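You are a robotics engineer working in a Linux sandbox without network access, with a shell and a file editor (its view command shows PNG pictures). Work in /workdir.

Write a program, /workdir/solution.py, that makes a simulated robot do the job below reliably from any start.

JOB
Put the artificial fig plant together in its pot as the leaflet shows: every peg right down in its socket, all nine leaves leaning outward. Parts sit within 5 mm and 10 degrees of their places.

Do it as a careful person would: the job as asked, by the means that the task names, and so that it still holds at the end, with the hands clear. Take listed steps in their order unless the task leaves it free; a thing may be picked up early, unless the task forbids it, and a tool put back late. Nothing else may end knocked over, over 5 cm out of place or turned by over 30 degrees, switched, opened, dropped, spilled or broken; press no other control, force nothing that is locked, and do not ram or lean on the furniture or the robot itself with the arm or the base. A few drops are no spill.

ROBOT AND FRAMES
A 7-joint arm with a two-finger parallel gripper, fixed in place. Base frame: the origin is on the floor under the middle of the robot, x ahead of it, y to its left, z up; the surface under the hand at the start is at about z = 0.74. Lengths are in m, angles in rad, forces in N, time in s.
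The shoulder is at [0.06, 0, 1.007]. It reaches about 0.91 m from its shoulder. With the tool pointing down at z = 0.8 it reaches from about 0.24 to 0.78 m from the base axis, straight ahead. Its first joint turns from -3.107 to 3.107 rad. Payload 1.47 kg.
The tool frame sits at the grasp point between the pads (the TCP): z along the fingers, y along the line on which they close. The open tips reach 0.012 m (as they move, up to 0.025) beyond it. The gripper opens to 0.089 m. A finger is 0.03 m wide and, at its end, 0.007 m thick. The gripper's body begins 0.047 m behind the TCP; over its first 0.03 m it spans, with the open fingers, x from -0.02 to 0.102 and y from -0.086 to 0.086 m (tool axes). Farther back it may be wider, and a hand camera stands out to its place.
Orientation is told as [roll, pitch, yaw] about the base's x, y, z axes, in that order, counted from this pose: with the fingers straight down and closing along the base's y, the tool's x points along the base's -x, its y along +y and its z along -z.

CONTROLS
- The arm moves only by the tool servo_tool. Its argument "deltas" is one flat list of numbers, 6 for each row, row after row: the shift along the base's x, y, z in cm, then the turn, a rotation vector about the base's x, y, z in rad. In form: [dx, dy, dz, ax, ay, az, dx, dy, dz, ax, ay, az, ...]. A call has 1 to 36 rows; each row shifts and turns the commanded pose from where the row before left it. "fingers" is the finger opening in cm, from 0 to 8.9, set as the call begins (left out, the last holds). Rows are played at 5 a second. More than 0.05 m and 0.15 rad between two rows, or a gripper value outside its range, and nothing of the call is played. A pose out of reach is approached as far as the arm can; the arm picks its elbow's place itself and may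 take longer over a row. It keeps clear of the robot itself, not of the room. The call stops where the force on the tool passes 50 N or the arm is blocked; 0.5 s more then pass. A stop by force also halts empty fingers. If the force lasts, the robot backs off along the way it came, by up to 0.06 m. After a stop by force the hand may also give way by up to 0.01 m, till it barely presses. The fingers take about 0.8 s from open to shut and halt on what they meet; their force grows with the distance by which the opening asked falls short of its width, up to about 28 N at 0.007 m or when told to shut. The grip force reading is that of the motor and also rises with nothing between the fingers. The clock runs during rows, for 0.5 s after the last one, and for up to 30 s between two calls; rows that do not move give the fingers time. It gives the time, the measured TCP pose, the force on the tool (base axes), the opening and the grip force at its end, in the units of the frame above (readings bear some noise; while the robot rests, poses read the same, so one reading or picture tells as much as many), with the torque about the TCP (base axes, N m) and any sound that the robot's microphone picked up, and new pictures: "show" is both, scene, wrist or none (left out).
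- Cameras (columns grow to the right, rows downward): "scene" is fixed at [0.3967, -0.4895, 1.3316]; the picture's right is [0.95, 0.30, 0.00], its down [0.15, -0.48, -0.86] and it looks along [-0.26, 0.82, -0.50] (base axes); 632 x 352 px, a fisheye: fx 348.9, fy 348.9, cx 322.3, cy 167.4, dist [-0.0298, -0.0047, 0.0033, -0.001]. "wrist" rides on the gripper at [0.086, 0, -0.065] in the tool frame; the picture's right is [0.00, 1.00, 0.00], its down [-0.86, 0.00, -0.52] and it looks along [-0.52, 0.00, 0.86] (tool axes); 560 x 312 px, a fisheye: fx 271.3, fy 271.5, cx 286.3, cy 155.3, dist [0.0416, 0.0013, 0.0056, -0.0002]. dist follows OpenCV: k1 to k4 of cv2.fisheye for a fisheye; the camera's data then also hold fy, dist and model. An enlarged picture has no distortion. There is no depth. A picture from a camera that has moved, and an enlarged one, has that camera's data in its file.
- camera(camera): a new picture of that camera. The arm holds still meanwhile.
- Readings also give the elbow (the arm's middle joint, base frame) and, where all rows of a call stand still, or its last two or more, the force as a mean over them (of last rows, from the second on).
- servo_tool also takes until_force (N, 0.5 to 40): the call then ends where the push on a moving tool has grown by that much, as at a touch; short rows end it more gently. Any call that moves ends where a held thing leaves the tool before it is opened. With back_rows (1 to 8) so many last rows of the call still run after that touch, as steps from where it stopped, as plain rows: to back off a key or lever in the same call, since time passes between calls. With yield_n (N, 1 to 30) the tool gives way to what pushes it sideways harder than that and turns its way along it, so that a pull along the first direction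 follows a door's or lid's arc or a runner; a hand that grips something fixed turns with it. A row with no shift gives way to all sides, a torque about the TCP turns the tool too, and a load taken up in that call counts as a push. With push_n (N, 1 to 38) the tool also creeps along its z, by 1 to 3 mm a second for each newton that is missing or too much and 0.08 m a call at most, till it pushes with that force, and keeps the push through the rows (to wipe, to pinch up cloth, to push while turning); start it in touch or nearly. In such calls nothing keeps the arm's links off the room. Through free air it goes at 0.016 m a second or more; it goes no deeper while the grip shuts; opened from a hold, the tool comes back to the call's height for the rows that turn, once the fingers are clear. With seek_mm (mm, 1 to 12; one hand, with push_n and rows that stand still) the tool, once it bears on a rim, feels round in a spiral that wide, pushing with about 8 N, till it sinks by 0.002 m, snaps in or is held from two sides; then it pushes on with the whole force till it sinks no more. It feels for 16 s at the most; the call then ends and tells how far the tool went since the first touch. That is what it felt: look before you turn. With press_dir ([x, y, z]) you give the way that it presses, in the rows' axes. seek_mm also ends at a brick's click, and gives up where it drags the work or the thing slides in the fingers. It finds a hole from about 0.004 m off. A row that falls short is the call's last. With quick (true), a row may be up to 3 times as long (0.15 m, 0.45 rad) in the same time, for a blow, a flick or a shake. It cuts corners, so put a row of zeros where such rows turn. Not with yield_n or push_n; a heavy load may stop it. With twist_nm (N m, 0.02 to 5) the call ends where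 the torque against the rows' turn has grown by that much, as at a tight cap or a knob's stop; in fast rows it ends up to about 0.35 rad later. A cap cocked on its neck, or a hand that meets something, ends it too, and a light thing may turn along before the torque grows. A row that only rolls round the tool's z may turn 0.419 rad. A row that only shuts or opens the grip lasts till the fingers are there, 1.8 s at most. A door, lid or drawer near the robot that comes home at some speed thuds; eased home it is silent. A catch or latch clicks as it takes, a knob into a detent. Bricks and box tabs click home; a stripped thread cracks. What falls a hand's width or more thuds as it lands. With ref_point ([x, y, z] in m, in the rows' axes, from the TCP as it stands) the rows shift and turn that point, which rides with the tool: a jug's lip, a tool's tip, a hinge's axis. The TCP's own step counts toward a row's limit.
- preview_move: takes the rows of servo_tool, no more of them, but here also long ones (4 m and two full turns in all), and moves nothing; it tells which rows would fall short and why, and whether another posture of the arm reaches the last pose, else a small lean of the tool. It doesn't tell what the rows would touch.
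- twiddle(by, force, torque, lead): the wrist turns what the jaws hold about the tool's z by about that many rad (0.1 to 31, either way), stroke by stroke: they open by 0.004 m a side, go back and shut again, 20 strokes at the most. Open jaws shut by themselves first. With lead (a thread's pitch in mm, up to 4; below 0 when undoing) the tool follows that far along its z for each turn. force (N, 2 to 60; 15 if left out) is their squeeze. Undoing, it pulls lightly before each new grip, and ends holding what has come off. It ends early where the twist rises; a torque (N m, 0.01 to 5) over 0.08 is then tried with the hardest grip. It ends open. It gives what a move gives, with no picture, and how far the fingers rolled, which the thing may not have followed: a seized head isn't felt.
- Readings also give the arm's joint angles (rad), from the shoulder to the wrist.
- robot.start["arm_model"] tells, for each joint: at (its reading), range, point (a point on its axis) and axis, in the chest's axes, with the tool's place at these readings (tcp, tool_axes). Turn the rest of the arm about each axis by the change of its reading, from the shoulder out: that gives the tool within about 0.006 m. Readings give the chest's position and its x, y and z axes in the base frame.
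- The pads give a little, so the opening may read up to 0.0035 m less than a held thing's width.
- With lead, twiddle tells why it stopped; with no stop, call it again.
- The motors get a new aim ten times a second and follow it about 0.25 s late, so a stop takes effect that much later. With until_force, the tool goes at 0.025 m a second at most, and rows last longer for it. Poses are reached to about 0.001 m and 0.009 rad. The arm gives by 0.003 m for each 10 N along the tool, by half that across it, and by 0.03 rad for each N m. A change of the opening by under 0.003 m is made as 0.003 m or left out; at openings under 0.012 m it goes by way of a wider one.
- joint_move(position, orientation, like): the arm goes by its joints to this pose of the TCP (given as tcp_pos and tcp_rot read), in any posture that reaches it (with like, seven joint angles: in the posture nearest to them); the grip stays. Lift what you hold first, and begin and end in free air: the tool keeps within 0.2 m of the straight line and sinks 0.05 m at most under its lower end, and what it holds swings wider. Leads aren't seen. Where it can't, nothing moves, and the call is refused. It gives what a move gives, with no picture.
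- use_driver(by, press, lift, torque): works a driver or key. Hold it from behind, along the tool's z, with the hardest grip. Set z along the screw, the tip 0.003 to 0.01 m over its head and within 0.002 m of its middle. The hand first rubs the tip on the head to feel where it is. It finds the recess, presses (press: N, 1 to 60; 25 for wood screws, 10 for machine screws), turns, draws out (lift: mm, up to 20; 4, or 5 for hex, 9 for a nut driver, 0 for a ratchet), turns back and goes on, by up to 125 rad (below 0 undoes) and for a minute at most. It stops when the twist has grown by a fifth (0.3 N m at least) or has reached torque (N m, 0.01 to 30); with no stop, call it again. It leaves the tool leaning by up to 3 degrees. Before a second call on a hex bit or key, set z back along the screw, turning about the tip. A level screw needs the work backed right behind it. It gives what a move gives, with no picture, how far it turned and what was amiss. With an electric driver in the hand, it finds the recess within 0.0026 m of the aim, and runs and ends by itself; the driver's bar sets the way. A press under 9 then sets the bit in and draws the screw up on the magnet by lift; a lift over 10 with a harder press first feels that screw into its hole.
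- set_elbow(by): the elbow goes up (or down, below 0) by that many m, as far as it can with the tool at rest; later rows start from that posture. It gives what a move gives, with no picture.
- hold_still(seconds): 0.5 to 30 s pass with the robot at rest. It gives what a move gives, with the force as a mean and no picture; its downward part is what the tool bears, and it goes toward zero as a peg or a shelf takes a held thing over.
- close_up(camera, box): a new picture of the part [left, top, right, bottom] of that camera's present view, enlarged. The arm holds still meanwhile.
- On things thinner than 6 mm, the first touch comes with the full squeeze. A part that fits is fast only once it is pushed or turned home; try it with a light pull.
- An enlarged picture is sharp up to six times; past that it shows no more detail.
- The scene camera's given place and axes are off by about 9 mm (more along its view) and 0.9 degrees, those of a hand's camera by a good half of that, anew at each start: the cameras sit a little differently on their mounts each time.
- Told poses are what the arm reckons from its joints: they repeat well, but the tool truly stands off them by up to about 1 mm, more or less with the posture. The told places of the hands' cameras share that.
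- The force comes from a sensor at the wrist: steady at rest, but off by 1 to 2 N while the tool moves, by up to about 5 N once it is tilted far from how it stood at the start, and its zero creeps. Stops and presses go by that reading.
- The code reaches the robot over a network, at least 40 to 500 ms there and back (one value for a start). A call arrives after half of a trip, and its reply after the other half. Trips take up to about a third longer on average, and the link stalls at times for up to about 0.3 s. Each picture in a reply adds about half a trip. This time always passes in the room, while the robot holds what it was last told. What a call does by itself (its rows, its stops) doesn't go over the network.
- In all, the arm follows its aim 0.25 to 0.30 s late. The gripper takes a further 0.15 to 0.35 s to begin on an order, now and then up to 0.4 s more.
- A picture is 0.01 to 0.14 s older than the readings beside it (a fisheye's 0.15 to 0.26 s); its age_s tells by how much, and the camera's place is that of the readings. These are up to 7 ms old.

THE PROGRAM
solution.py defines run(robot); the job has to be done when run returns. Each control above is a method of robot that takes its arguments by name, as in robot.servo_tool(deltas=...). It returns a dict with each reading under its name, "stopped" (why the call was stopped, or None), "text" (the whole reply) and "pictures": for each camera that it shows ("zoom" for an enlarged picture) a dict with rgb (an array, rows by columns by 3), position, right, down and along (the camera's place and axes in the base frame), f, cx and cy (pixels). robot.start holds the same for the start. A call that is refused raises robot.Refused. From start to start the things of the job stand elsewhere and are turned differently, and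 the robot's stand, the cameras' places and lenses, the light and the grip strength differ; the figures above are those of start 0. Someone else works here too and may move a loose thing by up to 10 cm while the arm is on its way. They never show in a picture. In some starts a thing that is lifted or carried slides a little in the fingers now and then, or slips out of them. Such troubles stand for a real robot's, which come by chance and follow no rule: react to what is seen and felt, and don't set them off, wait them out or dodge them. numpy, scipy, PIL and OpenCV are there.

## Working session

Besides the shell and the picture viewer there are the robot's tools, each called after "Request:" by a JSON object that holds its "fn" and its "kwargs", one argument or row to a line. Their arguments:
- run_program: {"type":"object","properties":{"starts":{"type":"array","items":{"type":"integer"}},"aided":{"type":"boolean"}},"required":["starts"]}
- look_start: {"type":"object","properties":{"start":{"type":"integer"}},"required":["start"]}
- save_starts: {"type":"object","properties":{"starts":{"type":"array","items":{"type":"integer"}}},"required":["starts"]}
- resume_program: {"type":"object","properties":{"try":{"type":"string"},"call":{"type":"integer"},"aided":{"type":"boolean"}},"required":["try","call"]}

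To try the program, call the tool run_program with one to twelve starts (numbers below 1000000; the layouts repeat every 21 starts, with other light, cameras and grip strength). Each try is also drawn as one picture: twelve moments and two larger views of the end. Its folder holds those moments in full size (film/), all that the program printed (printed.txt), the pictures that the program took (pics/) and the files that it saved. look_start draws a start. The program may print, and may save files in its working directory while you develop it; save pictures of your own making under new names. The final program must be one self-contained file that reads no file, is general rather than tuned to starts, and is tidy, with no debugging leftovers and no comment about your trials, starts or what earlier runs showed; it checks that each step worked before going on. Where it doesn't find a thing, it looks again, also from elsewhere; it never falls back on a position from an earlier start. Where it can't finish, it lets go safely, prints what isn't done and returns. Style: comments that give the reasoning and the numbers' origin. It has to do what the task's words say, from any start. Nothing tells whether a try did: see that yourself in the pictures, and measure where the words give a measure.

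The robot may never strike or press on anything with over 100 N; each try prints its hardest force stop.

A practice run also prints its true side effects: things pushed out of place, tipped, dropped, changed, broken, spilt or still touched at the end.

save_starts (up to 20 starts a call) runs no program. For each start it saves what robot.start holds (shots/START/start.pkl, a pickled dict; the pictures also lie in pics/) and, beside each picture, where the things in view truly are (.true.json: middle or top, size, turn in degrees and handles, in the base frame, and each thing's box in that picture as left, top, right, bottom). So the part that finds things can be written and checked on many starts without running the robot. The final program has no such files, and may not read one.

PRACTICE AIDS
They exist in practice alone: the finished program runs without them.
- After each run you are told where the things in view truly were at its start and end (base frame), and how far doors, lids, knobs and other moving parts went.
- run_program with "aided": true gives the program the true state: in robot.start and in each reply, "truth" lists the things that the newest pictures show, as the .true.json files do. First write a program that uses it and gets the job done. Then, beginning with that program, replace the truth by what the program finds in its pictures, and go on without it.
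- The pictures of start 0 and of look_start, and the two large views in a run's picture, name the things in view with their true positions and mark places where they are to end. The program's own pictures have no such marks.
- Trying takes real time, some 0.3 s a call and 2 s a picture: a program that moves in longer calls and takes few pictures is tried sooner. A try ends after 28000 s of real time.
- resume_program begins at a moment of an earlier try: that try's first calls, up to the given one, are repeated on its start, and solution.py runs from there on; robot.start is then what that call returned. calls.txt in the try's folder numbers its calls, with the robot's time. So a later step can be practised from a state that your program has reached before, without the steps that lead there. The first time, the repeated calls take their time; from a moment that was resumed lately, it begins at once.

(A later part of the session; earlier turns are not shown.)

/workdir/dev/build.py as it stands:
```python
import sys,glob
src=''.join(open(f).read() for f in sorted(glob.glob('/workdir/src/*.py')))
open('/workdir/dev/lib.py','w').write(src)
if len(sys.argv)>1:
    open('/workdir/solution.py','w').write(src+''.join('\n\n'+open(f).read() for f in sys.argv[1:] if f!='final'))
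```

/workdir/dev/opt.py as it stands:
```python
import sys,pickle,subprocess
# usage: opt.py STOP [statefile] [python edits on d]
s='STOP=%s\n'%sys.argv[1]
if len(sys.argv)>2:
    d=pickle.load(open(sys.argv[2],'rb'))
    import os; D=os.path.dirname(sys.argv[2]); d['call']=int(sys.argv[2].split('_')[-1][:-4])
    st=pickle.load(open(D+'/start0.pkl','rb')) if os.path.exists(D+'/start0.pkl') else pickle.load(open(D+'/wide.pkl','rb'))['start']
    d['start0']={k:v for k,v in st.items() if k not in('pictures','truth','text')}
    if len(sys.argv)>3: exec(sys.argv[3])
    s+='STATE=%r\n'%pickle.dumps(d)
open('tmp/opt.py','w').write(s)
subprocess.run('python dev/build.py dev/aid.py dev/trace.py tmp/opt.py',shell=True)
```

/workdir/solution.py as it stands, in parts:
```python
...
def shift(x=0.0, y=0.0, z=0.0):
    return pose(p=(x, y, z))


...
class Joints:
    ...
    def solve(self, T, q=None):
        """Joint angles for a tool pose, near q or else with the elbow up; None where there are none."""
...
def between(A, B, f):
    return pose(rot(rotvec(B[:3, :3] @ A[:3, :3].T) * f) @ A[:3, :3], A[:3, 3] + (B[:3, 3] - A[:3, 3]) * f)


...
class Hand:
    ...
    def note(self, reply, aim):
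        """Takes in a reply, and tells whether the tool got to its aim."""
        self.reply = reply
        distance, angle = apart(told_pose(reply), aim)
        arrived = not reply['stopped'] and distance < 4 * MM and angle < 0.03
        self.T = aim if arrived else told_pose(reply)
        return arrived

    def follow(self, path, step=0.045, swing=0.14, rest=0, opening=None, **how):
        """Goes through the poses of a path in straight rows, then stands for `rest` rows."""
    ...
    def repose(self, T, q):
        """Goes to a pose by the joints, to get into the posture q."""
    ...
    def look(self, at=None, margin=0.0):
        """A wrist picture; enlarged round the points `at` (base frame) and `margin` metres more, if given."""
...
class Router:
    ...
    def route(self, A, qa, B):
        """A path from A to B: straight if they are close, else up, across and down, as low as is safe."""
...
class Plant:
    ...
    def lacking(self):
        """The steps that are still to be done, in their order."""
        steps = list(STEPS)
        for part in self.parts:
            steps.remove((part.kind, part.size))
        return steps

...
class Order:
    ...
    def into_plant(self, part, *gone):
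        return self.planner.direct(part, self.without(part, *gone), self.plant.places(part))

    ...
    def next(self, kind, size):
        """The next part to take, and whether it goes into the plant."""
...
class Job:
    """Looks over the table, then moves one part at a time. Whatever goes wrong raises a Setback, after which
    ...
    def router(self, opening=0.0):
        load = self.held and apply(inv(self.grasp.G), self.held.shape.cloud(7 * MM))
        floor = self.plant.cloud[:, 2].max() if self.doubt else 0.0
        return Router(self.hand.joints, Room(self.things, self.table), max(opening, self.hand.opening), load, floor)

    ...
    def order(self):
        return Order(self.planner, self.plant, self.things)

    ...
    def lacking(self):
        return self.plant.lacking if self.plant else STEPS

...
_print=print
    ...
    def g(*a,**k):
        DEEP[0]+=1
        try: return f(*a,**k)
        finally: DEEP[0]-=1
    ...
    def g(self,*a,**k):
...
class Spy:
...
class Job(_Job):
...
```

Request:
{"fn": "resume_program", "kwargs": {
  "try": "023_start44",
  "call": 818,
  "aided": true
}}

```text
start 44: the program ran to its end; ended at 1298 s after 10 calls; force stops 0; side effects: none; picture: runs/024_start44/film.png
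truly, at the start (base frame, m): white plant pot middle [0.557, -0.1, 0.784], turned -37.0 degrees; gravel bed middle [0.37, -0.151, 0.748], turned -68.0 degrees; long trunk piece middle [0.326, 0.362, 0.782], turned 170.0 degrees; large plastic leaf middle [0.686, 0.078, 0.744], turned -155.0 degrees; large plastic leaf middle [0.638, 0.269, 0.797], turned -18.0 degrees; large plastic leaf middle [0.706, 0.366, 0.747], turned -18.0 degrees; medium trunk piece middle [0.462, 0.099, 0.777], turned 128.0 degrees; medium plastic leaf middle [0.604, -0.294, 0.757], turned -113.0 degrees; medium plastic leaf middle [0.601, -0.4, 0.8], turned -2.0 degrees; medium plastic leaf middle [0.638, -0.521, 0.747], turned -12.0 degrees; short trunk piece middle [0.533, 0.419, 0.778], turned 157.0 degrees; small plastic leaf middle [0.509, -0.259, 0.747], turned 26.0 degrees; small plastic leaf middle [0.33, -0.331, 0.744], turned 95.0 degrees; small plastic leaf middle [0.455, -0.396, 0.758], turned -169.0 degrees; plastic bud middle [0.435, -0.491, 0.784], turned -92.0 degrees; leaflet middle [0.798, -0.247, 0.873], turned -89.0 degrees
truly, at the end (base frame, m): white plant pot middle [0.519, -0.152, 0.784], turned -35.0 degrees; gravel bed middle [0.52, -0.152, 0.82], turned -42.0 degrees; long trunk piece middle [0.526, -0.157, 0.851], turned -35.0 degrees; large plastic leaf middle [0.437, -0.19, 0.909], turned -155.0 degrees; large plastic leaf middle [0.527, -0.062, 0.909], turned 85.0 degrees; large plastic leaf middle [0.593, -0.204, 0.909], turned -35.0 degrees; medium trunk piece middle [0.526, -0.149, 0.91], turned -155.0 degrees; medium plastic leaf middle [0.513, -0.221, 0.967], turned -95.0 degrees; medium plastic leaf middle [0.463, -0.112, 0.967], turned 145.0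 degrees; medium plastic leaf middle [0.582, -0.122, 0.967], turned 25.0 degrees; short trunk piece middle [0.52, -0.146, 0.962], turned 85.0 degrees; small plastic leaf middle [0.349, 0.341, 0.744], turned -90.0 degrees; small plastic leaf middle [0.33, -0.519, 0.744], turned 90.0 degrees; small plastic leaf middle [0.562, -0.184, 1.009], turned -35.0 degrees; plastic bud middle [0.435, -0.49, 0.784], turned -92.0 degrees; stem holder middle [0.511, -0.397, 0.753], turned -92.0 degrees
1289 Setback: no free way for the hand.
1298 Setback: no free way for the hand.
1298 Setback: no free way for the hand.
1298 Not done. Still to be put in: small leaf, small leaf, bud
lacking 3 cpu 25
```

```bash
cd /workdir; grep -v truth runs/024_start44/log.txt | cut -c1-220; python - <<'E'
import re,glob
E
```

```text
1276.4 #819 TAKE small leaf [ 0.331 -0.56   0.749] tilt 61 True
1276.4 #821    servo 36 {'fingers': 2.03} p [0.25, -0.4801, 1.0026] F [-0.2, -0.1, -0.2] w 0.0199   q [-2.41, -0.65, 1.31, 2.45, 0.83, 0.23, -0.1]
1286.0 #822    servo 7 {'fingers': 2.03} p [0.2502, -0.4798, 0.8265] F [-0.2, 0.0, 0.0] w 0.0199   q [-3.06, -0.85, 1.78, 2.51, -0.74, -0.5, 1.52]
1288.7 #823     @ reset
1288.7 #824     @ [0.11, -0.01, 0.1] aim [0.11, -0.01, 0.09]
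1288.7 #824    fit small leaf r6.0 a 0.98  [-0.62, 0.27, -0.09, 0.01, 0.36, -0.36]
1288.7 #824 >> Setback: no free way for the hand.
1288.7 #824 >> The small leaf is in.
1288.7 #824 TAKE small leaf [ 0.33 -0.56  0.75] tilt 61 True
1288.7 #826    servo 17 {'fingers': 2.03} p [0.2481, -0.4798, 0.825] F [-0.1, 0.1, -0.1] w 0.0199   q [-3.06, -0.87, 1.79, 2.53, -0.7, -0.52, 1.51]
1298.0 #827     @ [-0.95, -0.46, -0.25] aim [-1.06, -0.45, -0.35]
1298.0 #828     @ [-0.94, -0.46, -0.25] aim [0.01, 0.0, -0.0]
1298.0 #828    fit small leaf r6.0 a 0.98  [-0.13, 0.01, 0.15, -0.0, -0.04, 0.06]
1298.0 #828 >> Setback: no free way for the hand.
1298.0 #828 TAKE small leaf [0.35  0.381 0.75 ] tilt 61 True
1298.0 #828 >> Setback: no free way for the hand.
1298.0 #828 >> Not done. Still to be put in: small leaf, small leaf, bud
```

```bash
cd /workdir; dev/lg 023_start55 "TAKE|PARK|>>|SEARCH|things|REVIEW|reviewed|FIND_POT" 420 | awk '$1>1150' | head -n 30; echo; dev/lg 023_start55 "truth" 200 | awk '$1>1180' | head -n 20; echo; dev/lg 023_start58 "." 200 | awk '$1>655 && $1<830' | grep -vE "@|truth" | head -n 70
```

```text
1180.4 #653 >> The small leaf is in.
1180.4 #653 TAKE small leaf [ 0.72 -0.029 0.753] tilt 64 False
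1211.5 #670 PARK
1224.5 #673 >> Setback: the small leaf slipped out of the fingers.
1224.5 #673 SEARCH 
1248.2 #692 things holder [0.227 0.515 0.751] 0; holder [0.671 0.037 0.751] 0; bud [ 0.693 -0.081 0.783] 2; small leaf [ 0.73 -0.17 0.744] 61; small leaf [0.294 0.618 0.753] 123; missing [('leaflet',None)]
1248.2 #692 TAKE small leaf [ 0.691 -0.17 0.749] tilt 61 False
1278.7 #710 PARK
1305.6 #719 TAKE small leaf [-0.03 0.59 0.749] tilt 61 True
1345.6 #741 >> Setback: the plant is not where it was.
1345.6 #741 PARK
1370.2 #751 REVIEW
1393.6 #763 FIND_POT
1426.8 #787 reviewed gravel bed [0.5,-0.0,0.2,0.6,0.3,-0.3]; long trunk [0.4,-0.9,0.4,-0.5,-0.2,-0.2]; large leaf [0.0,0.2,0.3,-0.6,3.6,-0.2]; large leaf [0.0,-0.0,0.6,0.4,4.8,0.1]; large leaf [0.1,-0.0,0.4,0.3,2.8,0.2]; medium trunk [0.3,-0.2,-1.5,0.8,0.2,-0.1]; medium leaf [0.0,0.0,0.3,-0.2,3.4,-0.0]; medium leaf [0.0,-0.1,0.4,0.3,3.1,0.3]; medium leaf [0.0,0.2,0.3,-1.0,3.1,-0.6]; short trunk [-0.1,0.3,-0.8,-1.6,0.
1426.8 #787 >> Setback: the pot is not to be seen.
1426.8 #787 REVIEW
1449.8 #799 reviewed gravel bed [0.5,-0.0,0.2,0.6,0.3,-0.3]; long trunk [0.9,-0.3,-0.6,0.4,-0.6,0.7]; large leaf [0.1,0.0,0.1,-0.1,2.8,0.3]; large leaf [0.1,-0.1,0.8,2.7,1.8,0.2]; large leaf [0.2,0.0,-0.3,0.2,2.2,-0.1]; medium trunk [0.6,-0.2,-0.9,-1.0,0.2,-3.3]; medium leaf [0.1,-0.0,-0.1,-0.0,2.5,0.2]; medium leaf [0.1,0.2,0.8,1.8,1.6,0.1]; medium leaf [0.4,-0.0,0.0,-0.8,2.8,0.1]; short trunk [-0.2,0.0,-0.1,-1.7,1.
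1449.8 #799 TAKE small leaf [-0.01 0.569 0.748] tilt 61 True
1522.1 #827 >> The small leaf is in.
1522.1 #827 >> Setback: no way to take a small leaf.
1522.1 #827 >> Setback: no way to take a small leaf.
1522.1 #827 >> Setback: no way to take a small leaf.
1522.1 #827 >> Setback: no way to take a small leaf.
1522.1 #827 >> Setback: no way to take a small leaf.
1522.1 #827 >> Setback: no way to take a small leaf.
1522.1 #827 >> Setback: no way to take a small leaf.
1522.1 #827 >> Setback: no way to take a small leaf.
1522.1 #827 >> Setback: no way to take a small leaf.
1522.1 #827 >> Setback: no way to take a small leaf.
1522.1 #827 >> Setback: no way to take a small leaf.

1209.0 #669 truth small plastic leaf [0.743,-0.059,0.792] 64
1211.5 #672 truth small plastic leaf [0.355,0.552,1.001] 60
1222.3 #673 truth small plastic leaf [0.294,0.619,0.756] 123
1278.7 #712 truth small plastic leaf [0.483,0.456,1.06] 58
1288.8 #713 truth small plastic leaf [0.012,0.59,0.79] 60
1295.9 #715 truth small plastic leaf [0.01,0.591,0.752] 62
1298.8 #716 truth small plastic leaf [0.01,0.591,0.745] 61
1316.0 #726 truth white plant pot [0.475,0.247,0.784] 0
1316.0 #726 truth gravel bed [0.476,0.247,0.82] 0
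1316.0 #726 truth long trunk piece [0.467,0.243,0.851] 0
1316.0 #726 truth large plastic leaf [0.392,0.21,0.909] 3
1316.0 #726 truth large plastic leaf [0.546,0.191,0.909] 3
1316.0 #726 truth medium trunk piece [0.474,0.239,0.91] 0
1316.0 #726 truth medium plastic leaf [0.425,0.29,0.969] 3
1316.0 #726 truth medium plastic leaf [0.54,0.273,0.966] 3
1316.0 #726 truth medium plastic leaf [0.466,0.178,0.967] 2
1316.0 #726 truth short trunk piece [0.476,0.254,0.962] 3
1316.0 #726 truth small plastic leaf [0.482,0.301,1.008] 5
1319.6 #728 truth large plastic leaf [0.485,0.331,0.915] 3
1319.6 #728 truth large plastic leaf [0.384,0.212,0.902] 8

 655.8 #450 fit large leaf r1.5 a 0.90 [0.9,0.89] [0.32,0.03,-0.09,0.01,-0.04,-0.12]
 655.8 #451 servo 4 {'until_force': 10} p [0.5524,0.5506,0.7808] F [0.0,-0.1,-0.2] w 0.02 
 657.6 #452 fit large leaf r1.5 a 0.90 [0.9,0.89] [-0.22,0.13,-0.19,-0.03,0.02,0.04]
 657.6 #452 PINCH large leaf [0.554 0.55 0.753] tilt 43 spin 24 pitch 60
 657.6 #453 servo 1 {'fingers': 0.0} p [0.5525,0.5506,0.7808] F [0.2,-0.1,-0.2] w 0.0125 
 659.2 #454 servo 8 {} p [0.5527,0.5504,0.8256] F [0.4,0.2,0.1] w 0.0125 
 661.4 #455 fit large leaf r2.0 a 0.93 [-0.16,0.02,-0.02,-0.38,0.13,0.09]
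 661.4 #455 PARK
 661.4 #456 PREVIEW would fall short: row 1 (row 1: the arm is stretched; short by 0.009 m and 0.0 rad; another posture of the arm reaches the last pose) q [0.689,1.14,0.548,0.815,-0.815,1.225,-1.724]
 661.4 #456 >> Setback: no free way for the hand.
 661.4 #456 PARK
 661.4 #458 servo 8 {} p [0.4083,0.5929,0.8249] F [0.3,-0.2,-0.2] w 0.0125 
 669.8 #459 fit large leaf r2.0 a 0.89 [-0.14,0.03,-0.0,-0.13,-0.14,0.03]
 669.8 #460 servo 4 {'until_force': 4} p [0.4084,0.5928,0.786] F [0.1,0.0,0.0] w 0.0125 
 672.3 #461 servo 7 {'until_force': 3} p [0.409,0.5935,0.7795] F [0.7,0.2,1.3] w 0.0125 
 674.4 #461 LET_GO 0.0203
 674.4 #462 servo 1 {'fingers': 2.03} p [0.4088,0.5932,0.7783] F [-0.1,0.0,0.3] w 0.0203 
 675.6 #463 servo 11 {} p [0.3971,0.5771,0.819] F [0.3,0.2,0.0] w 0.0203 
 678.5 #464 fit large leaf r8.0 a 0.95 [-0.02,0.92,0.85,0.42,-0.69,0.05]
 678.5 #464 TAKE large leaf [0.411 0.601 0.753] tilt 40 True
 678.5 #466 servo 8 {'fingers': 2.03} p [0.4265,0.5214,0.861] F [0.2,-0.3,0.3] w 0.0203 
 682.1 #468 fit large leaf r6.0 a 0.95 [0.09,0.26,0.15,-0.19,0.05,0.05]
 682.1 #470 servo 5 {'fingers': 2.03} p [0.4238,0.6008,0.8278] F [0.1,-0.1,-0.3] w 0.0203 
 684.9 #471 fit large leaf r4.0 a 0.96 [0.95,0.99] [-0.24,-0.39,-0.75,0.06,-0.01,0.05]
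 684.9 #472 servo 7 {'until_force': 10} p [0.4209,0.6012,0.7968] F [-0.2,0.0,0.0] w 0.0203 
 687.7 #473 fit large leaf r2.0 a 0.96 [0.94,0.99] [-0.02,0.07,1.03,-0.06,0.1,-0.02]
 687.7 #474 servo 5 {'until_force': 10} p [0.4189,0.6015,0.7822] F [0.4,0.0,-0.1] w 0.0203 
 689.9 #475 fit large leaf r1.5 a 0.96 [0.95,0.98] [0.09,-0.21,-0.71,0.02,-0.1,-0.01]
 689.9 #475 PINCH large leaf [0.41 0.601 0.753] tilt 40 spin -0 pitch 35
 689.9 #476 servo 1 {'fingers': 0.0} p [0.4189,0.6015,0.7822] F [0.4,-0.1,0.0] w 0.0125 
 691.7 #477 servo 8 {} p [0.4195,0.6019,0.8266] F [0.0,-0.1,-0.5] w 0.0125 
 693.9 #478 fit large leaf r2.0 a 0.99 [-0.11,0.03,-0.02,0.26,-0.06,-0.17]
 693.9 #478 INSERT
 693.9 #480 servo 23 {} p [0.5856,0.1228,1.0055] F [0.3,0.0,0.2] w 0.0125 
 700.2 #481 fit long trunk r5.0 a 0.99 [0.61,-0.56,-0.12,-0.46,-0.31,0.28]
 700.2 #481 fit large leaf r2.0 a 0.98 [-0.05,-0.02,0.01,0.06,-0.11,-0.2]
 700.2 #481 offset [0.71,-0.32,100.05] rot [0.0,0.9,-0.3] terr [1.3,-0.3,-0.3]
 700.2 #482 servo 13 {'until_force': 10} p [0.5888,0.1237,0.9306] F [0.2,-0.2,0.8] w 0.0125 
 704.7 #483 fit long trunk r3.0 a 0.98 [-0.35,0.6,-0.21,0.45,0.11,-0.49]
 704.7 #483 fit large leaf r2.0 a 0.98 [-0.05,-0.03,0.0,0.12,-0.12,-0.19]
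 704.7 #483 offset [0.88,0.03,25.46] rot [-0.0,-0.4,0.4] terr [1.2,-0.4,-0.1]
 704.7 #483 LOWER (0,0,0)
 704.7 #484 servo 5 {'until_force': 10} p [0.5884,0.124,0.9228] F [0.2,-0.3,0.7] w 0.0125 
 706.7 #485 fit long trunk r1.5 a 0.96 [0.04,-0.12,0.15,-0.09,0.03,0.15]
 706.7 #485 fit large leaf r2.0 a 0.97 [-0.11,-0.02,0.01,0.13,-0.19,-0.2]
 706.7 #485 offset [0.31,0.02,17.91] rot [0.0,-0.4,0.3] terr [0.4,0.3,0.2]
 706.7 #486 servo 21 {'until_force': 5} p [0.5914,0.1244,0.9035] F [0.3,0.5,1.4] w 0.0125 STOP21
 711.8 #487 fit long trunk r3.0 a 0.95 [0.06,-0.14,-0.48,1.69,1.76,-0.75]
 711.8 #487 fit large leaf r2.0 a 0.97 [-0.05,0.02,0.0,0.08,-0.19,-0.05]
 711.8 #487 offset [0.57,0.08,0.02] rot [0.8,-2.7,0.5] terr [0.7,-0.2,0.1]
 711.8 #487 LET_GO 0.0173
 711.8 #488 servo 1 {'fingers': 1.73} p [0.5913,0.1243,0.9034] F [0.2,0.1,0.4] w 0.0168 
 713.4 #489 servo 11 {} p [0.5644,0.1256,0.9388] F [0.2,0.1,0.4] w 0.0168 
 716.2 #490 fit long trunk r6.0 a 0.99 [0.16,-0.18,0.22,-0.3,0.26,-0.17]
 716.2 #490 fit large leaf r3.0 a 0.99 [0.01,-0.17,0.35,0.87,-0.65,0.15]
 716.2 #490 sits large leaf [0.04,-0.17,0.35,0.87,3.35,0.12] lean 3.1
 716.2 #490 >> The large leaf is in.
 716.2 #490 TAKE medium trunk [0.341 0.469 0.758] tilt 0 True
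 716.2 #492 servo 26 {'fingers': 3.01} p [0.3077,0.542,0.9073] F [0.2,0.0,-0.2] w 0.0301 
 723.0 #494 fit medium trunk r6.0 a 0.96 [0.22,-0.18,1.02,0.39,-0.08,-0.23]
 723.0 #496 servo 36 {'fingers': 3.01} p [0.3356,0.4793,0.8765] F [0.1,0.0,0.3] w 0.0301 
 731.7 #497 servo 11 {'fingers': 3.01} p [0.3403,0.469,0.873] F [0.1,-0.4,0.6] w 0.0301 
 734.5 #498 fit medium trunk r4.0 a 0.97 [0.96,0.97] [0.22,-0.11,-0.09,-0.14,0.19,-0.01]
 734.5 #499 servo 7 {'until_force': 10} p [0.3407,0.4684,0.8424] F [0.0,-0.1,0.3] w 0.0301 
 737.3 #500 fit medium trunk r2.0 a 0.96 [0.96,0.96] [0.17,-0.09,0.31,0.0,0.01,0.01]
 737.3 #501 servo 5 {'until_force': 10} p [0.3398,0.4695,0.8279] F [0.2,-0.4,0.1] w 0.0301 
 739.4 #502 fit medium trunk r1.5 a 0.95 [0.95,0.96] [0.31,0.13,-0.13,-0.01,0.04,-0.0]
 739.4 #503 servo 4 {'until_force': 10} p [0.341,0.4684,0.8278] F [0.1,-0.4,0.2] w 0.0301 
 741.1 #504 fit medium trunk r1.5 a 0.95 [0.95,0.96] [-0.25,-0.04,0.19,-0.0,-0.03,-0.01]
 741.1 #504 PINCH medium trunk [0.341 0.468 0.759] tilt 0 spin 160 pitch -0
```

```bash
cd /workdir; dev/lg 023_start55 "pot" 160 | head -n 12; dev/lg 023_start55 "." 170 | awk '$1>1304 && $1<1350' | grep -vE "@" | head -n 75;  echo; dev/lg 023_start58 "." 200 | awk '$1>770 && $1<815' | grep -vE "@" | head -n 30
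```

```text
 0.0 #1 truth white plant pot [0.462,0.333,0.784] 0
 79.6 #62 fit pot r2.0 a 0.94 [0.94,0.95,0.97,0.88] [-0.02,0.06,-0.54,0.05,-0.0,0.09]
 310.4 #191 things pot [0.463 0.331 0.783] 0; holder [0.227 0.515 0.751] 0; holder [0.671 0.037 0.751] 0; large leaf [0.364 0.528 0.794] 4; medium leaf [0.611 0
 310.4 #191 things pot [0.463 0.331 0.783] 0; holder [0.227 0.515 0.751] 0; holder [0.671 0.037 0.751] 0; large leaf [0.364 0.528 0.794] 4; medium leaf [0.611 0
 323.0 #200 truth white plant pot [0.458,0.251,0.784] 0
 334.9 #204 fit pot r8.0 a 0.47 [0.95,0.9,0.02,0.04] [-0.43,0.81,0.47,-0.01,-0.1,-0.01]
 334.9 #204 >> Setback: the pot is not where it was.
 361.8 #223 things holder [0.227 0.515 0.751] 0; holder [0.671 0.037 0.751] 0; large leaf [0.364 0.528 0.794] 4; medium leaf [0.611 0.291 0.743] 53; small leaf 
 383.9 #236 fit pot r8.0 a 0.93 [0.91,0.9,0.94,0.97] [-0.78,0.77,0.89,0.07,-0.11,-0.0]
 386.2 #238 potyaw 69.6 true 69.0
 420.0 #256 fit pot r5.0 a 0.93 [-0.16,0.19,-0.28,-0.05,-0.01,-0.01]
 423.2 #258 fit pot r3.0 a 1.00 [-0.04,-0.0,-0.31,0.01,-0.04,0.0]
1305.6 #719 fit small leaf r8.0 a 0.95 [0.95,0.3,-0.6,0.16,-0.83,-0.07]
1305.6 #719 TAKE small leaf [-0.03 0.59 0.749] tilt 61 True
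1305.6 #721 servo 36 {'fingers': 2.03} p [0.0511,0.6712,0.8252] F [-0.4,0.0,0.4] w 0.02 
1314.9 #722 servo 1 {'fingers': 2.03} p [0.0511,0.6712,0.8253] F [-0.5,-0.1,0.5] w 0.02 
1316.0 #724 fit small leaf r6.0 a 0.98 [-0.56,-0.06,-0.67,0.04,-0.4,0.08]
1316.0 #726 servo 5 {'fingers': 2.03} p [0.0244,0.5901,0.8006] F [-0.5,0.0,0.6] w 0.02 
1316.0 #726 truth white plant pot [0.475,0.247,0.784] 0
1316.0 #726 truth gravel bed [0.476,0.247,0.82] 0
1316.0 #726 truth long trunk piece [0.467,0.243,0.851] 0
1316.0 #726 truth large plastic leaf [0.392,0.21,0.909] 3
1316.0 #726 truth large plastic leaf [0.546,0.191,0.909] 3
1316.0 #726 truth medium trunk piece [0.474,0.239,0.91] 0
1316.0 #726 truth medium plastic leaf [0.425,0.29,0.969] 3
1316.0 #726 truth medium plastic leaf [0.54,0.273,0.966] 3
1316.0 #726 truth medium plastic leaf [0.466,0.178,0.967] 2
1316.0 #726 truth short trunk piece [0.476,0.254,0.962] 3
1316.0 #726 truth small plastic leaf [0.482,0.301,1.008] 5
1319.6 #727 fit small leaf r4.0 a 0.98 [0.98,0.98] [-0.16,0.06,-0.11,0.12,-0.01,0.18]
1319.6 #728 servo 7 {'until_force': 10} p [0.003,0.5912,0.7799] F [-0.6,0.1,0.5] w 0.02 
1319.6 #728 truth large plastic leaf [0.485,0.331,0.915] 3
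1319.6 #728 truth large plastic leaf [0.384,0.212,0.902] 8
1319.6 #728 truth large plastic leaf [0.538,0.184,0.911] 5
1319.6 #728 truth medium trunk piece [0.468,0.235,0.91] 5
1319.6 #728 truth medium plastic leaf [0.417,0.289,0.966] 4
1319.6 #728 truth medium plastic leaf [0.532,0.26,0.972] 2
1319.6 #728 truth medium plastic leaf [0.45,0.173,0.963] 6
1319.6 #728 truth short trunk piece [0.467,0.247,0.962] 4
1319.6 #728 truth small plastic leaf [0.475,0.291,1.012] 4
1322.8 #729 fit small leaf r2.0 a 0.98 [0.98,0.98] [-0.15,-0.38,-0.3,-0.06,-0.05,-0.06]
1322.8 #730 servo 5 {'until_force': 10} p [-0.0086,0.59,0.7697] F [-0.7,-0.2,0.7] w 0.02 
1325.5 #731 fit small leaf r1.5 a 0.98 [0.98,0.98] [0.07,0.09,0.01,0.03,-0.04,0.09]
1325.5 #732 servo 4 {'until_force': 10} p [-0.0083,0.5914,0.7695] F [-0.5,-0.1,0.4] w 0.02 
1327.8 #733 fit small leaf r1.5 a 0.98 [0.98,0.98] [-0.08,0.14,-0.04,-0.03,0.05,-0.1]
1327.8 #734 servo 4 {'until_force': 10} p [-0.0089,0.5904,0.7703] F [-0.9,-0.1,0.5] w 0.02 
1330.1 #734 PINCH small leaf [-0.031 0.59 0.749] tilt 61 spin -0 pitch 15
1330.1 #735 servo 1 {'fingers': 0.0} p [-0.0083,0.5908,0.7704] F [-0.7,0.0,0.7] w 0.0124 
1331.8 #736 servo 8 {} p [-0.0083,0.5907,0.8147] F [-0.6,-0.1,0.2] w 0.0124 
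1331.8 #736 truth large plastic leaf [0.389,0.218,0.909] 3
1331.8 #736 truth large plastic leaf [0.543,0.187,0.909] 3
1331.8 #736 truth medium plastic leaf [0.426,0.296,0.967] 3
1331.8 #736 truth medium plastic leaf [0.541,0.266,0.967] 2
1331.8 #736 truth medium plastic leaf [0.459,0.179,0.967] 2
1331.8 #736 truth small plastic leaf [0.487,0.299,1.009] 5
1334.4 #737 fit small leaf r2.0 a 0.98 [0.04,-0.06,0.04,-0.46,-0.49,0.28]
1334.4 #737 INSERT
1334.4 #739 servo 36 {} p [0.4423,0.2515,1.1077] F [-0.5,0.1,0.2] w 0.0124 
1334.4 #739 truth small plastic leaf [0.41,0.248,1.111] 1
1343.8 #740 servo 5 {} p [0.4421,0.2518,1.1076] F [-0.5,-0.1,0.1] w 0.0124 
1345.6 #741 fit short trunk r5.0 a 0.40 [-0.74,-0.64,0.18,0.93,-0.29,2.8]
1345.6 #741 fit short trunk r6.0 a 0.30 [-3.1,3.42,0.45,1.0,-0.47,2.96]
1345.6 #741 fit short trunk r16.0 a 0.34 [-0.23,-4.34,1.78,0.71,-1.53,3.26]
1345.6 #741 sits small leaf [0.02,-0.02,0.3,-0.23,2.93,0.43] lean 4.3
1345.6 #741 >> Setback: the plant is not where it was.
1345.6 #741 PARK
1345.6 #742 servo 2 {} p [0.4412,0.2513,1.1078] F [-0.4,-0.3,0.4] w 0.0124 
1347.7 #744 servo 36 {} p [0.0045,0.5341,1.0684] F [-1.4,-0.1,-0.3] w 0.0124 
1347.7 #744 truth small plastic leaf [0.025,0.545,1.047] 48

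 774.0 #523 fit medium leaf r6.0 a 0.98 [-1.01,0.61,0.23,0.52,-0.96,0.19]
 774.0 #525 servo 10 {'fingers': 2.03} p [0.5804,-0.098,0.8193] F [0.4,0.1,0.5] w 0.0203 
 777.5 #526 fit medium leaf r4.0 a 0.98 [0.98,1.0] [-0.34,-0.13,-0.03,0.0,0.11,-0.04]
 777.5 #527 servo 7 {'until_force': 10} p [0.5912,-0.1021,0.7913] F [0.6,0.2,0.4] w 0.0203 
 780.3 #528 fit medium leaf r2.0 a 0.98 [0.98,0.99] [0.2,0.22,0.12,0.0,-0.04,0.01]
 780.3 #529 servo 5 {'until_force': 10} p [0.5972,-0.1062,0.7789] F [0.3,-0.1,0.4] w 0.0203 
 782.4 #530 fit medium leaf r1.5 a 0.98 [0.98,1.0] [-0.14,0.02,-0.16,0.0,0.01,-0.0]
 782.4 #531 servo 4 {'until_force': 10} p [0.5973,-0.1034,0.7776] F [0.6,-0.2,0.2] w 0.0203 
 784.2 #532 fit medium leaf r1.5 a 0.98 [0.98,1.0] [0.03,-0.21,-0.02,-0.0,-0.02,0.02]
 784.2 #533 servo 4 {'until_force': 10} p [0.5961,-0.1003,0.7757] F [0.4,0.0,0.4] w 0.0203 
 786.0 #533 >> Setback: the hand met something.
 786.0 #533 REVIEW
 786.0 #534 servo 6 {} p [0.5809,-0.098,0.8187] F [0.3,-0.1,0.5] w 0.0203 
 786.0 #534 truth large plastic leaf [0.534,0.211,0.909] 2
 786.0 #534 truth large plastic leaf [0.521,0.056,0.909] 3
 786.0 #534 truth large plastic leaf [0.662,0.122,0.909] 3
 787.8 #536 servo 36 {} p [0.5018,0.1723,1.0418] F [0.2,-0.2,0.1] w 0.0203 
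 796.2 #537 servo 5 {} p [0.5016,0.1721,1.0416] F [0.2,-0.2,0.1] w 0.0203 
 797.8 #540 servo 20 {} p [0.6147,0.1967,1.0416] F [0.0,0.0,0.0] w 0.0203 
 802.9 #543 servo 21 {} p [0.6399,0.0836,1.0417] F [0.5,-0.2,0.1] w 0.0203 
 808.3 #546 servo 22 {} p [0.5266,0.0587,1.0417] F [-0.1,-0.1,0.6] w 0.0203 
 814.0 #547 fit pot r4.0 a 0.93 [0.91,0.93,0.98,0.85] [-0.91,2.71,0.75,-0.06,-0.1,-0.0]
 814.0 #547 fit pot r10.0 a 0.75 [0.26,0.35,-0.09,-0.03,-0.23,0.58]
 814.0 #547 fit long trunk r6.0 a 0.77 [0.0,-0.21,-0.18,-0.21,0.22,-0.15]
 814.0 #547 fit medium trunk r6.0 a 0.90 [0.82,0.91,0.9,0.96] [-0.29,-0.11,-0.5,0.41,-0.72,-0.06]
 814.0 #547 fit medium trunk r3.0 a 0.90 [0.82,0.94,0.91,0.93] [-0.12,-0.03,-1.62,0.07,-0.53,-0.06]
 814.0 #547 fit large leaf r3.0 a 0.96 [0.93,0.97,0.97,0.98] [0.18,-0.27,0.18,1.06,-1.78,-0.04]
 814.0 #547 fit large leaf r3.0 a 0.95 [0.95,1.0,0.94,0.93] [0.28,-0.03,-0.25,0.58,-1.09,-0.0]
 814.0 #547 fit large leaf r3.0 a 0.92 [0.94,0.91,0.84,1.0] [0.21,0.0,0.42,-0.54,-1.95,-0.17]
 814.0 #547 reviewed gravel bed [-0.0,0.4,0.7,0.2,0.2,-0.2]; long trunk [-0.2,0.1,0.0,-0.2,0.4,-1.1]; large leaf [0.2,0.0,0.4,-0.6,2.0,-0.2]; large leaf [0.3,-0.0,-0.3,0.6,2.9,-0.0]; large leaf [0.2,-
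```

```bash
cd /workdir; python dev/opt.py 99 runs/023_start44/state_818.pkl; cat >> solution.py <<'E'

def run(robot):
    spy=Spy(robot); j=Job(spy); h=j.hand; J=h.joints; h.look()
    def show(tag):
        qc=J.solve(h.T); _print(tag,'t %.1f'%h.reply['time'],np.round(h.T[:3,3],3).tolist(),'q',np.round(h.q,2).tolist(),'el',h.reply['elbow'],'| canon',None if qc is None else np.round(qc,2).tolist())
    show('start')
    part,fp=j.order().next(*j.lacking[0]); g=j.order().into_plant(part).grasp
    T=part.T@g.G@shift(0,0.08,-0.08); R=j.router(g.opening); path=R.route(h.T,h.q,T)
    for k in range(0,len(path)-1,6):
        h.follow(path[k:min(k+6,len(path)-1)]); show('leg')
    r=spy.set_elbow(by=0.3); _print(r['text'][:300]); h.note(r,h.T); show('elbow')
    A=h.T
    for f in (0.25,0.5,0.75,1): h.follow([between(A,T,f)]); show('down')
    r=spy.set_elbow(by=0.3); _print(r['text'][:200]); h.note(r,h.T); show('elbow')
    h.follow([A]); show('up')
    B=path[0]; qb=J.solve(B); _print(h.repose(B,qb),h.reply['text'][:200]); show('joint')
    _print(h.repose(A,J.solve(A)),h.reply['text'][:200]); show('joint')
    for f in (0.25,0.5,0.75,1): h.follow([between(A,T,f)]); show('down')
E
```

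```text
(no output)
```

Request:
{"fn": "resume_program", "kwargs": {
  "try": "023_start44",
  "call": 818,
  "aided": true
}}

```text
start 44: the program ran to its end; ended at 1313 s after 21 calls; force stops 0; side effects: none; picture: runs/025_start44/film.png
truly, at the start (base frame, m): white plant pot middle [0.557, -0.1, 0.784], turned -37.0 degrees; gravel bed middle [0.37, -0.151, 0.748], turned -68.0 degrees; long trunk piece middle [0.326, 0.362, 0.782], turned 170.0 degrees; large plastic leaf middle [0.686, 0.078, 0.744], turned -155.0 degrees; large plastic leaf middle [0.638, 0.269, 0.797], turned -18.0 degrees; large plastic leaf middle [0.706, 0.366, 0.747], turned -18.0 degrees; medium trunk piece middle [0.462, 0.099, 0.777], turned 128.0 degrees; medium plastic leaf middle [0.604, -0.294, 0.757], turned -113.0 degrees; medium plastic leaf middle [0.601, -0.4, 0.8], turned -2.0 degrees; medium plastic leaf middle [0.638, -0.521, 0.747], turned -12.0 degrees; short trunk piece middle [0.533, 0.419, 0.778], turned 157.0 degrees; small plastic leaf middle [0.509, -0.259, 0.747], turned 26.0 degrees; small plastic leaf middle [0.33, -0.331, 0.744], turned 95.0 degrees; small plastic leaf middle [0.455, -0.396, 0.758], turned -169.0 degrees; plastic bud middle [0.435, -0.491, 0.784], turned -92.0 degrees; leaflet middle [0.798, -0.247, 0.873], turned -89.0 degrees
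truly, at the end (base frame, m): white plant pot middle [0.519, -0.152, 0.784], turned -35.0 degrees; gravel bed middle [0.52, -0.152, 0.82], turned -42.0 degrees; long trunk piece middle [0.526, -0.157, 0.851], turned -35.0 degrees; large plastic leaf middle [0.437, -0.19, 0.909], turned -155.0 degrees; large plastic leaf middle [0.527, -0.062, 0.909], turned 85.0 degrees; large plastic leaf middle [0.593, -0.204, 0.909], turned -35.0 degrees; medium trunk piece middle [0.526, -0.149, 0.91], turned -155.0 degrees; medium plastic leaf middle [0.513, -0.221, 0.967], turned -95.0 degrees; medium plastic leaf middle [0.463, -0.112, 0.967], turned 145.0 degrees; medium plastic leaf middle [0.582, -0.122, 0.967], turned 25.0 degrees; short trunk piece middle [0.52, -0.146, 0.962], turned 85.0 degrees; small plastic leaf middle [0.33, -0.519, 0.744], turned 90.0 degrees; small plastic leaf middle [0.562, -0.184, 1.009], turned -35.0 degrees; plastic bud middle [0.435, -0.49, 0.784], turned -92.0 degrees; stem holder middle [0.511, -0.397, 0.753], turned -92.0 degrees
6, 0.3, 1.06] el [0.0778, 0.03, 1.3029] | canon [-1.25, -0.24, 0.07, 2.41, -0.91, 0.34, 1.17]
down t 1293.6 [0.251, -0.48, 0.958] q [-1.73, -0.13, 0.5, 2.43, -1.25, 0.21, 1.52] el [0.084, -0.01, 1.304] | canon [-1.35, -0.11, 0.14, 2.43, -1.31, 0.25, 1.56]
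down t 1294.6 [0.251, -0.48, 0.892] q [-1.73, 0.05, 0.53, 2.38, -1.77, 0.29, 2.01] el [0.0759, -0.064, 1.297] | canon [-1.27, 0.05, 0.06, 2.38, -1.77, 0.26, 2.03]
down t 1295.7 [0.251, -0.48, 0.826] q [-1.69, 0.25, 0.52, 2.35, -2.08, 0.43, 2.3] el [0.0718, -0.118, 1.28] | canon [-1.07, 0.23, -0.12, 2.33, -2.12, 0.3, 2.44]
time: 1296.8
tcp_pos: [0.2499, -0.4798, 0.827]
tcp_rot: [0.018, 0.799, 1.586]
wrist_force: [-0.1, -0.3, -0.1]
moment: [0.03, 0.01, 0.01]
width: 0.0173
grip_force: 0.1
joint angles: [-1.691, 0.246, 0.5
elbow t 1296.8 [0.251, -0.48, 0.826] q [-1.69, 0.25, 0.52, 2.36, -2.08, 0.43, 2.3] el [0.0718, -0.118, 1.28] | canon [-1.07, 0.23, -0.12, 2.33, -2.12, 0.3, 2.44]
up t 1298.7 [0.251, -0.48, 1.09] q [-1.38, -0.34, 0.23, 2.33, -0.55, 0.46, 0.84] el [0.0629, 0.0499, 1.2999] | canon [-1.15, -0.32, 0.02, 2.32, -0.69, 0.5, 0.94]
True time: 1303.5
tcp_pos: [0.5176, -0.1512, 1.0905]
tcp_rot: [-0.003, -0.442, -0.611]
wrist_force: [0.3, -0.3, 0.6]
moment: [0.07, 0.08, 0.01]
width: 0.0173
grip_force: 0.1
joint angles: [-0.218, -0.305, 
joint t 1303.5 [0.518, -0.151, 1.09] q [-0.22, -0.3, -0.04, 2.15, -0.21, 0.89, -2.69] el [0.0231, 0.0062, 1.302] | canon [-0.25, -0.3, -0.01, 2.15, -0.2, 0.89, -2.7]
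True time: 1308.5
tcp_pos: [0.2507, -0.4808, 1.0902]
tcp_rot: [0.005, 0.801, 1.578]
wrist_force: [0.0, 0.3, -0.3]
moment: [-0.05, 0.01, -0.01]
width: 0.0173
grip_force: 0.1
joint angles: [-1.14, -0.319, 0.
joint t 1308.5 [0.251, -0.48, 1.09] q [-1.14, -0.32, 0.01, 2.32, -0.7, 0.49, 0.95] el [0.0429, 0.039, 1.302] | canon [-1.15, -0.32, 0.02, 2.32, -0.69, 0.5, 0.94]
down t 1309.6 [0.251, -0.48, 1.024] q [-1.23, -0.24, 0.06, 2.41, -0.92, 0.34, 1.18] el [0.0561, 0.019, 1.3039] | canon [-1.25, -0.24, 0.07, 2.41, -0.91, 0.34, 1.17]
down t 1310.7 [0.251, -0.48, 0.958] q [-1.32, -0.12, 0.11, 2.42, -1.33, 0.25, 1.58] el [0.07, -0.016, 1.3039] | canon [-1.35, -0.11, 0.14, 2.43, -1.31, 0.25, 1.56]
down t 1311.7 [0.251, -0.48, 0.892] q [-1.32, 0.05, 0.12, 2.38, -1.79, 0.27, 2.04] el [0.082, -0.063, 1.297] | canon [-1.27, 0.05, 0.06, 2.38, -1.77, 0.26, 2.03]
down t 1312.8 [0.251, -0.48, 0.826] q [-1.31, 0.22, 0.13, 2.34, -2.12, 0.35, 2.4] el [0.0968, -0.1099, 1.2811] | canon [-1.07, 0.23, -0.12, 2.33, -2.12, 0.3, 2.44]
```

```bash
cd /workdir; head -n 22 runs/025_start44/printed.txt | grep -E "^(start|leg|elbow|down)"
```

```text
start t 1276.4 [0.518, -0.151, 1.048] q [-1.04, -0.38, 0.69, 2.25, 0.17, 0.77, -2.96] el [0.0519, 0.0789, 1.2939] | canon [-0.26, -0.29, -0.01, 2.25, -0.22, 0.77, -2.67]
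leg t 1280.2 [0.501, -0.21, 1.09] q [-1.22, -0.44, 0.72, 2.18, 0.18, 0.83, -2.56] el [0.0631, 0.0942, 1.289] | canon [-0.36, -0.3, -0.01, 2.17, -0.27, 0.84, -2.22]
leg t 1282.0 [0.462, -0.291, 1.091] q [-1.48, -0.48, 0.8, 2.22, 0.21, 0.73, -1.93] el [0.0879, 0.106, 1.2841] | canon [-0.53, -0.31, -0.01, 2.2, -0.36, 0.77, -1.51]
leg t 1284.0 [0.411, -0.362, 1.091] q [-1.76, -0.56, 0.91, 2.25, 0.31, 0.65, -1.35] el [0.1249, 0.1159, 1.2731] | canon [-0.71, -0.31, -0.01, 2.23, -0.46, 0.69, -0.8]
leg t 1285.9 [0.35, -0.42, 1.092] q [-2.02, -0.64, 0.99, 2.28, 0.46, 0.58, -0.81] el [0.1659, 0.1169, 1.2601] | canon [-0.88, -0.32, -0.0, 2.27, -0.56, 0.61, -0.08]
leg t 1287.8 [0.282, -0.465, 1.091] q [-2.25, -0.72, 1.06, 2.31, 0.64, 0.53, -0.3] el [0.2051, 0.106, 1.2449] | canon [-1.06, -0.32, 0.01, 2.3, -0.65, 0.53, 0.63]
leg t 1289.3 [0.251, -0.48, 1.09] q [-2.35, -0.76, 1.08, 2.31, 0.73, 0.52, -0.08] el [0.222, 0.0982, 1.2358] | canon [-1.15, -0.32, 0.02, 2.32, -0.69, 0.5, 0.94]
elbow: [0.0671, 0.0498, 1.3001]
elbow t 1291.4 [0.251, -0.48, 1.09] q [-1.42, -0.34, 0.27, 2.33, -0.53, 0.45, 0.83] el [0.0671, 0.0498, 1.3001] | canon [-1.15, -0.32, 0.02, 2.32, -0.69, 0.5, 0.94]
down t 1292.5 [0.251, -0.48, 1.024] q [-1.54, -0.27, 0.36, 2.43, -0.76, 0.3, 1.06] el [0.0778, 0.03, 1.3029] | canon [-1.25, -0.24, 0.07, 2.41, -0.91, 0.34, 1.17]
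down t 1293.6 [0.251, -0.48, 0.958] q [-1.73, -0.13, 0.5, 2.43, -1.25, 0.21, 1.52] el [0.084, -0.01, 1.304] | canon [-1.35, -0.11, 0.14, 2.43, -1.31, 0.25, 1.56]
down t 1294.6 [0.251, -0.48, 0.892] q [-1.73, 0.05, 0.53, 2.38, -1.77, 0.29, 2.01] el [0.0759, -0.064, 1.297] | canon [-1.27, 0.05, 0.06, 2.38, -1.77, 0.26, 2.03]
down t 1295.7 [0.251, -0.48, 0.826] q [-1.69, 0.25, 0.52, 2.35, -2.08, 0.43, 2.3] el [0.0718, -0.118, 1.28] | canon [-1.07, 0.23, -0.12, 2.33, -2.12, 0.3, 2.44]
```

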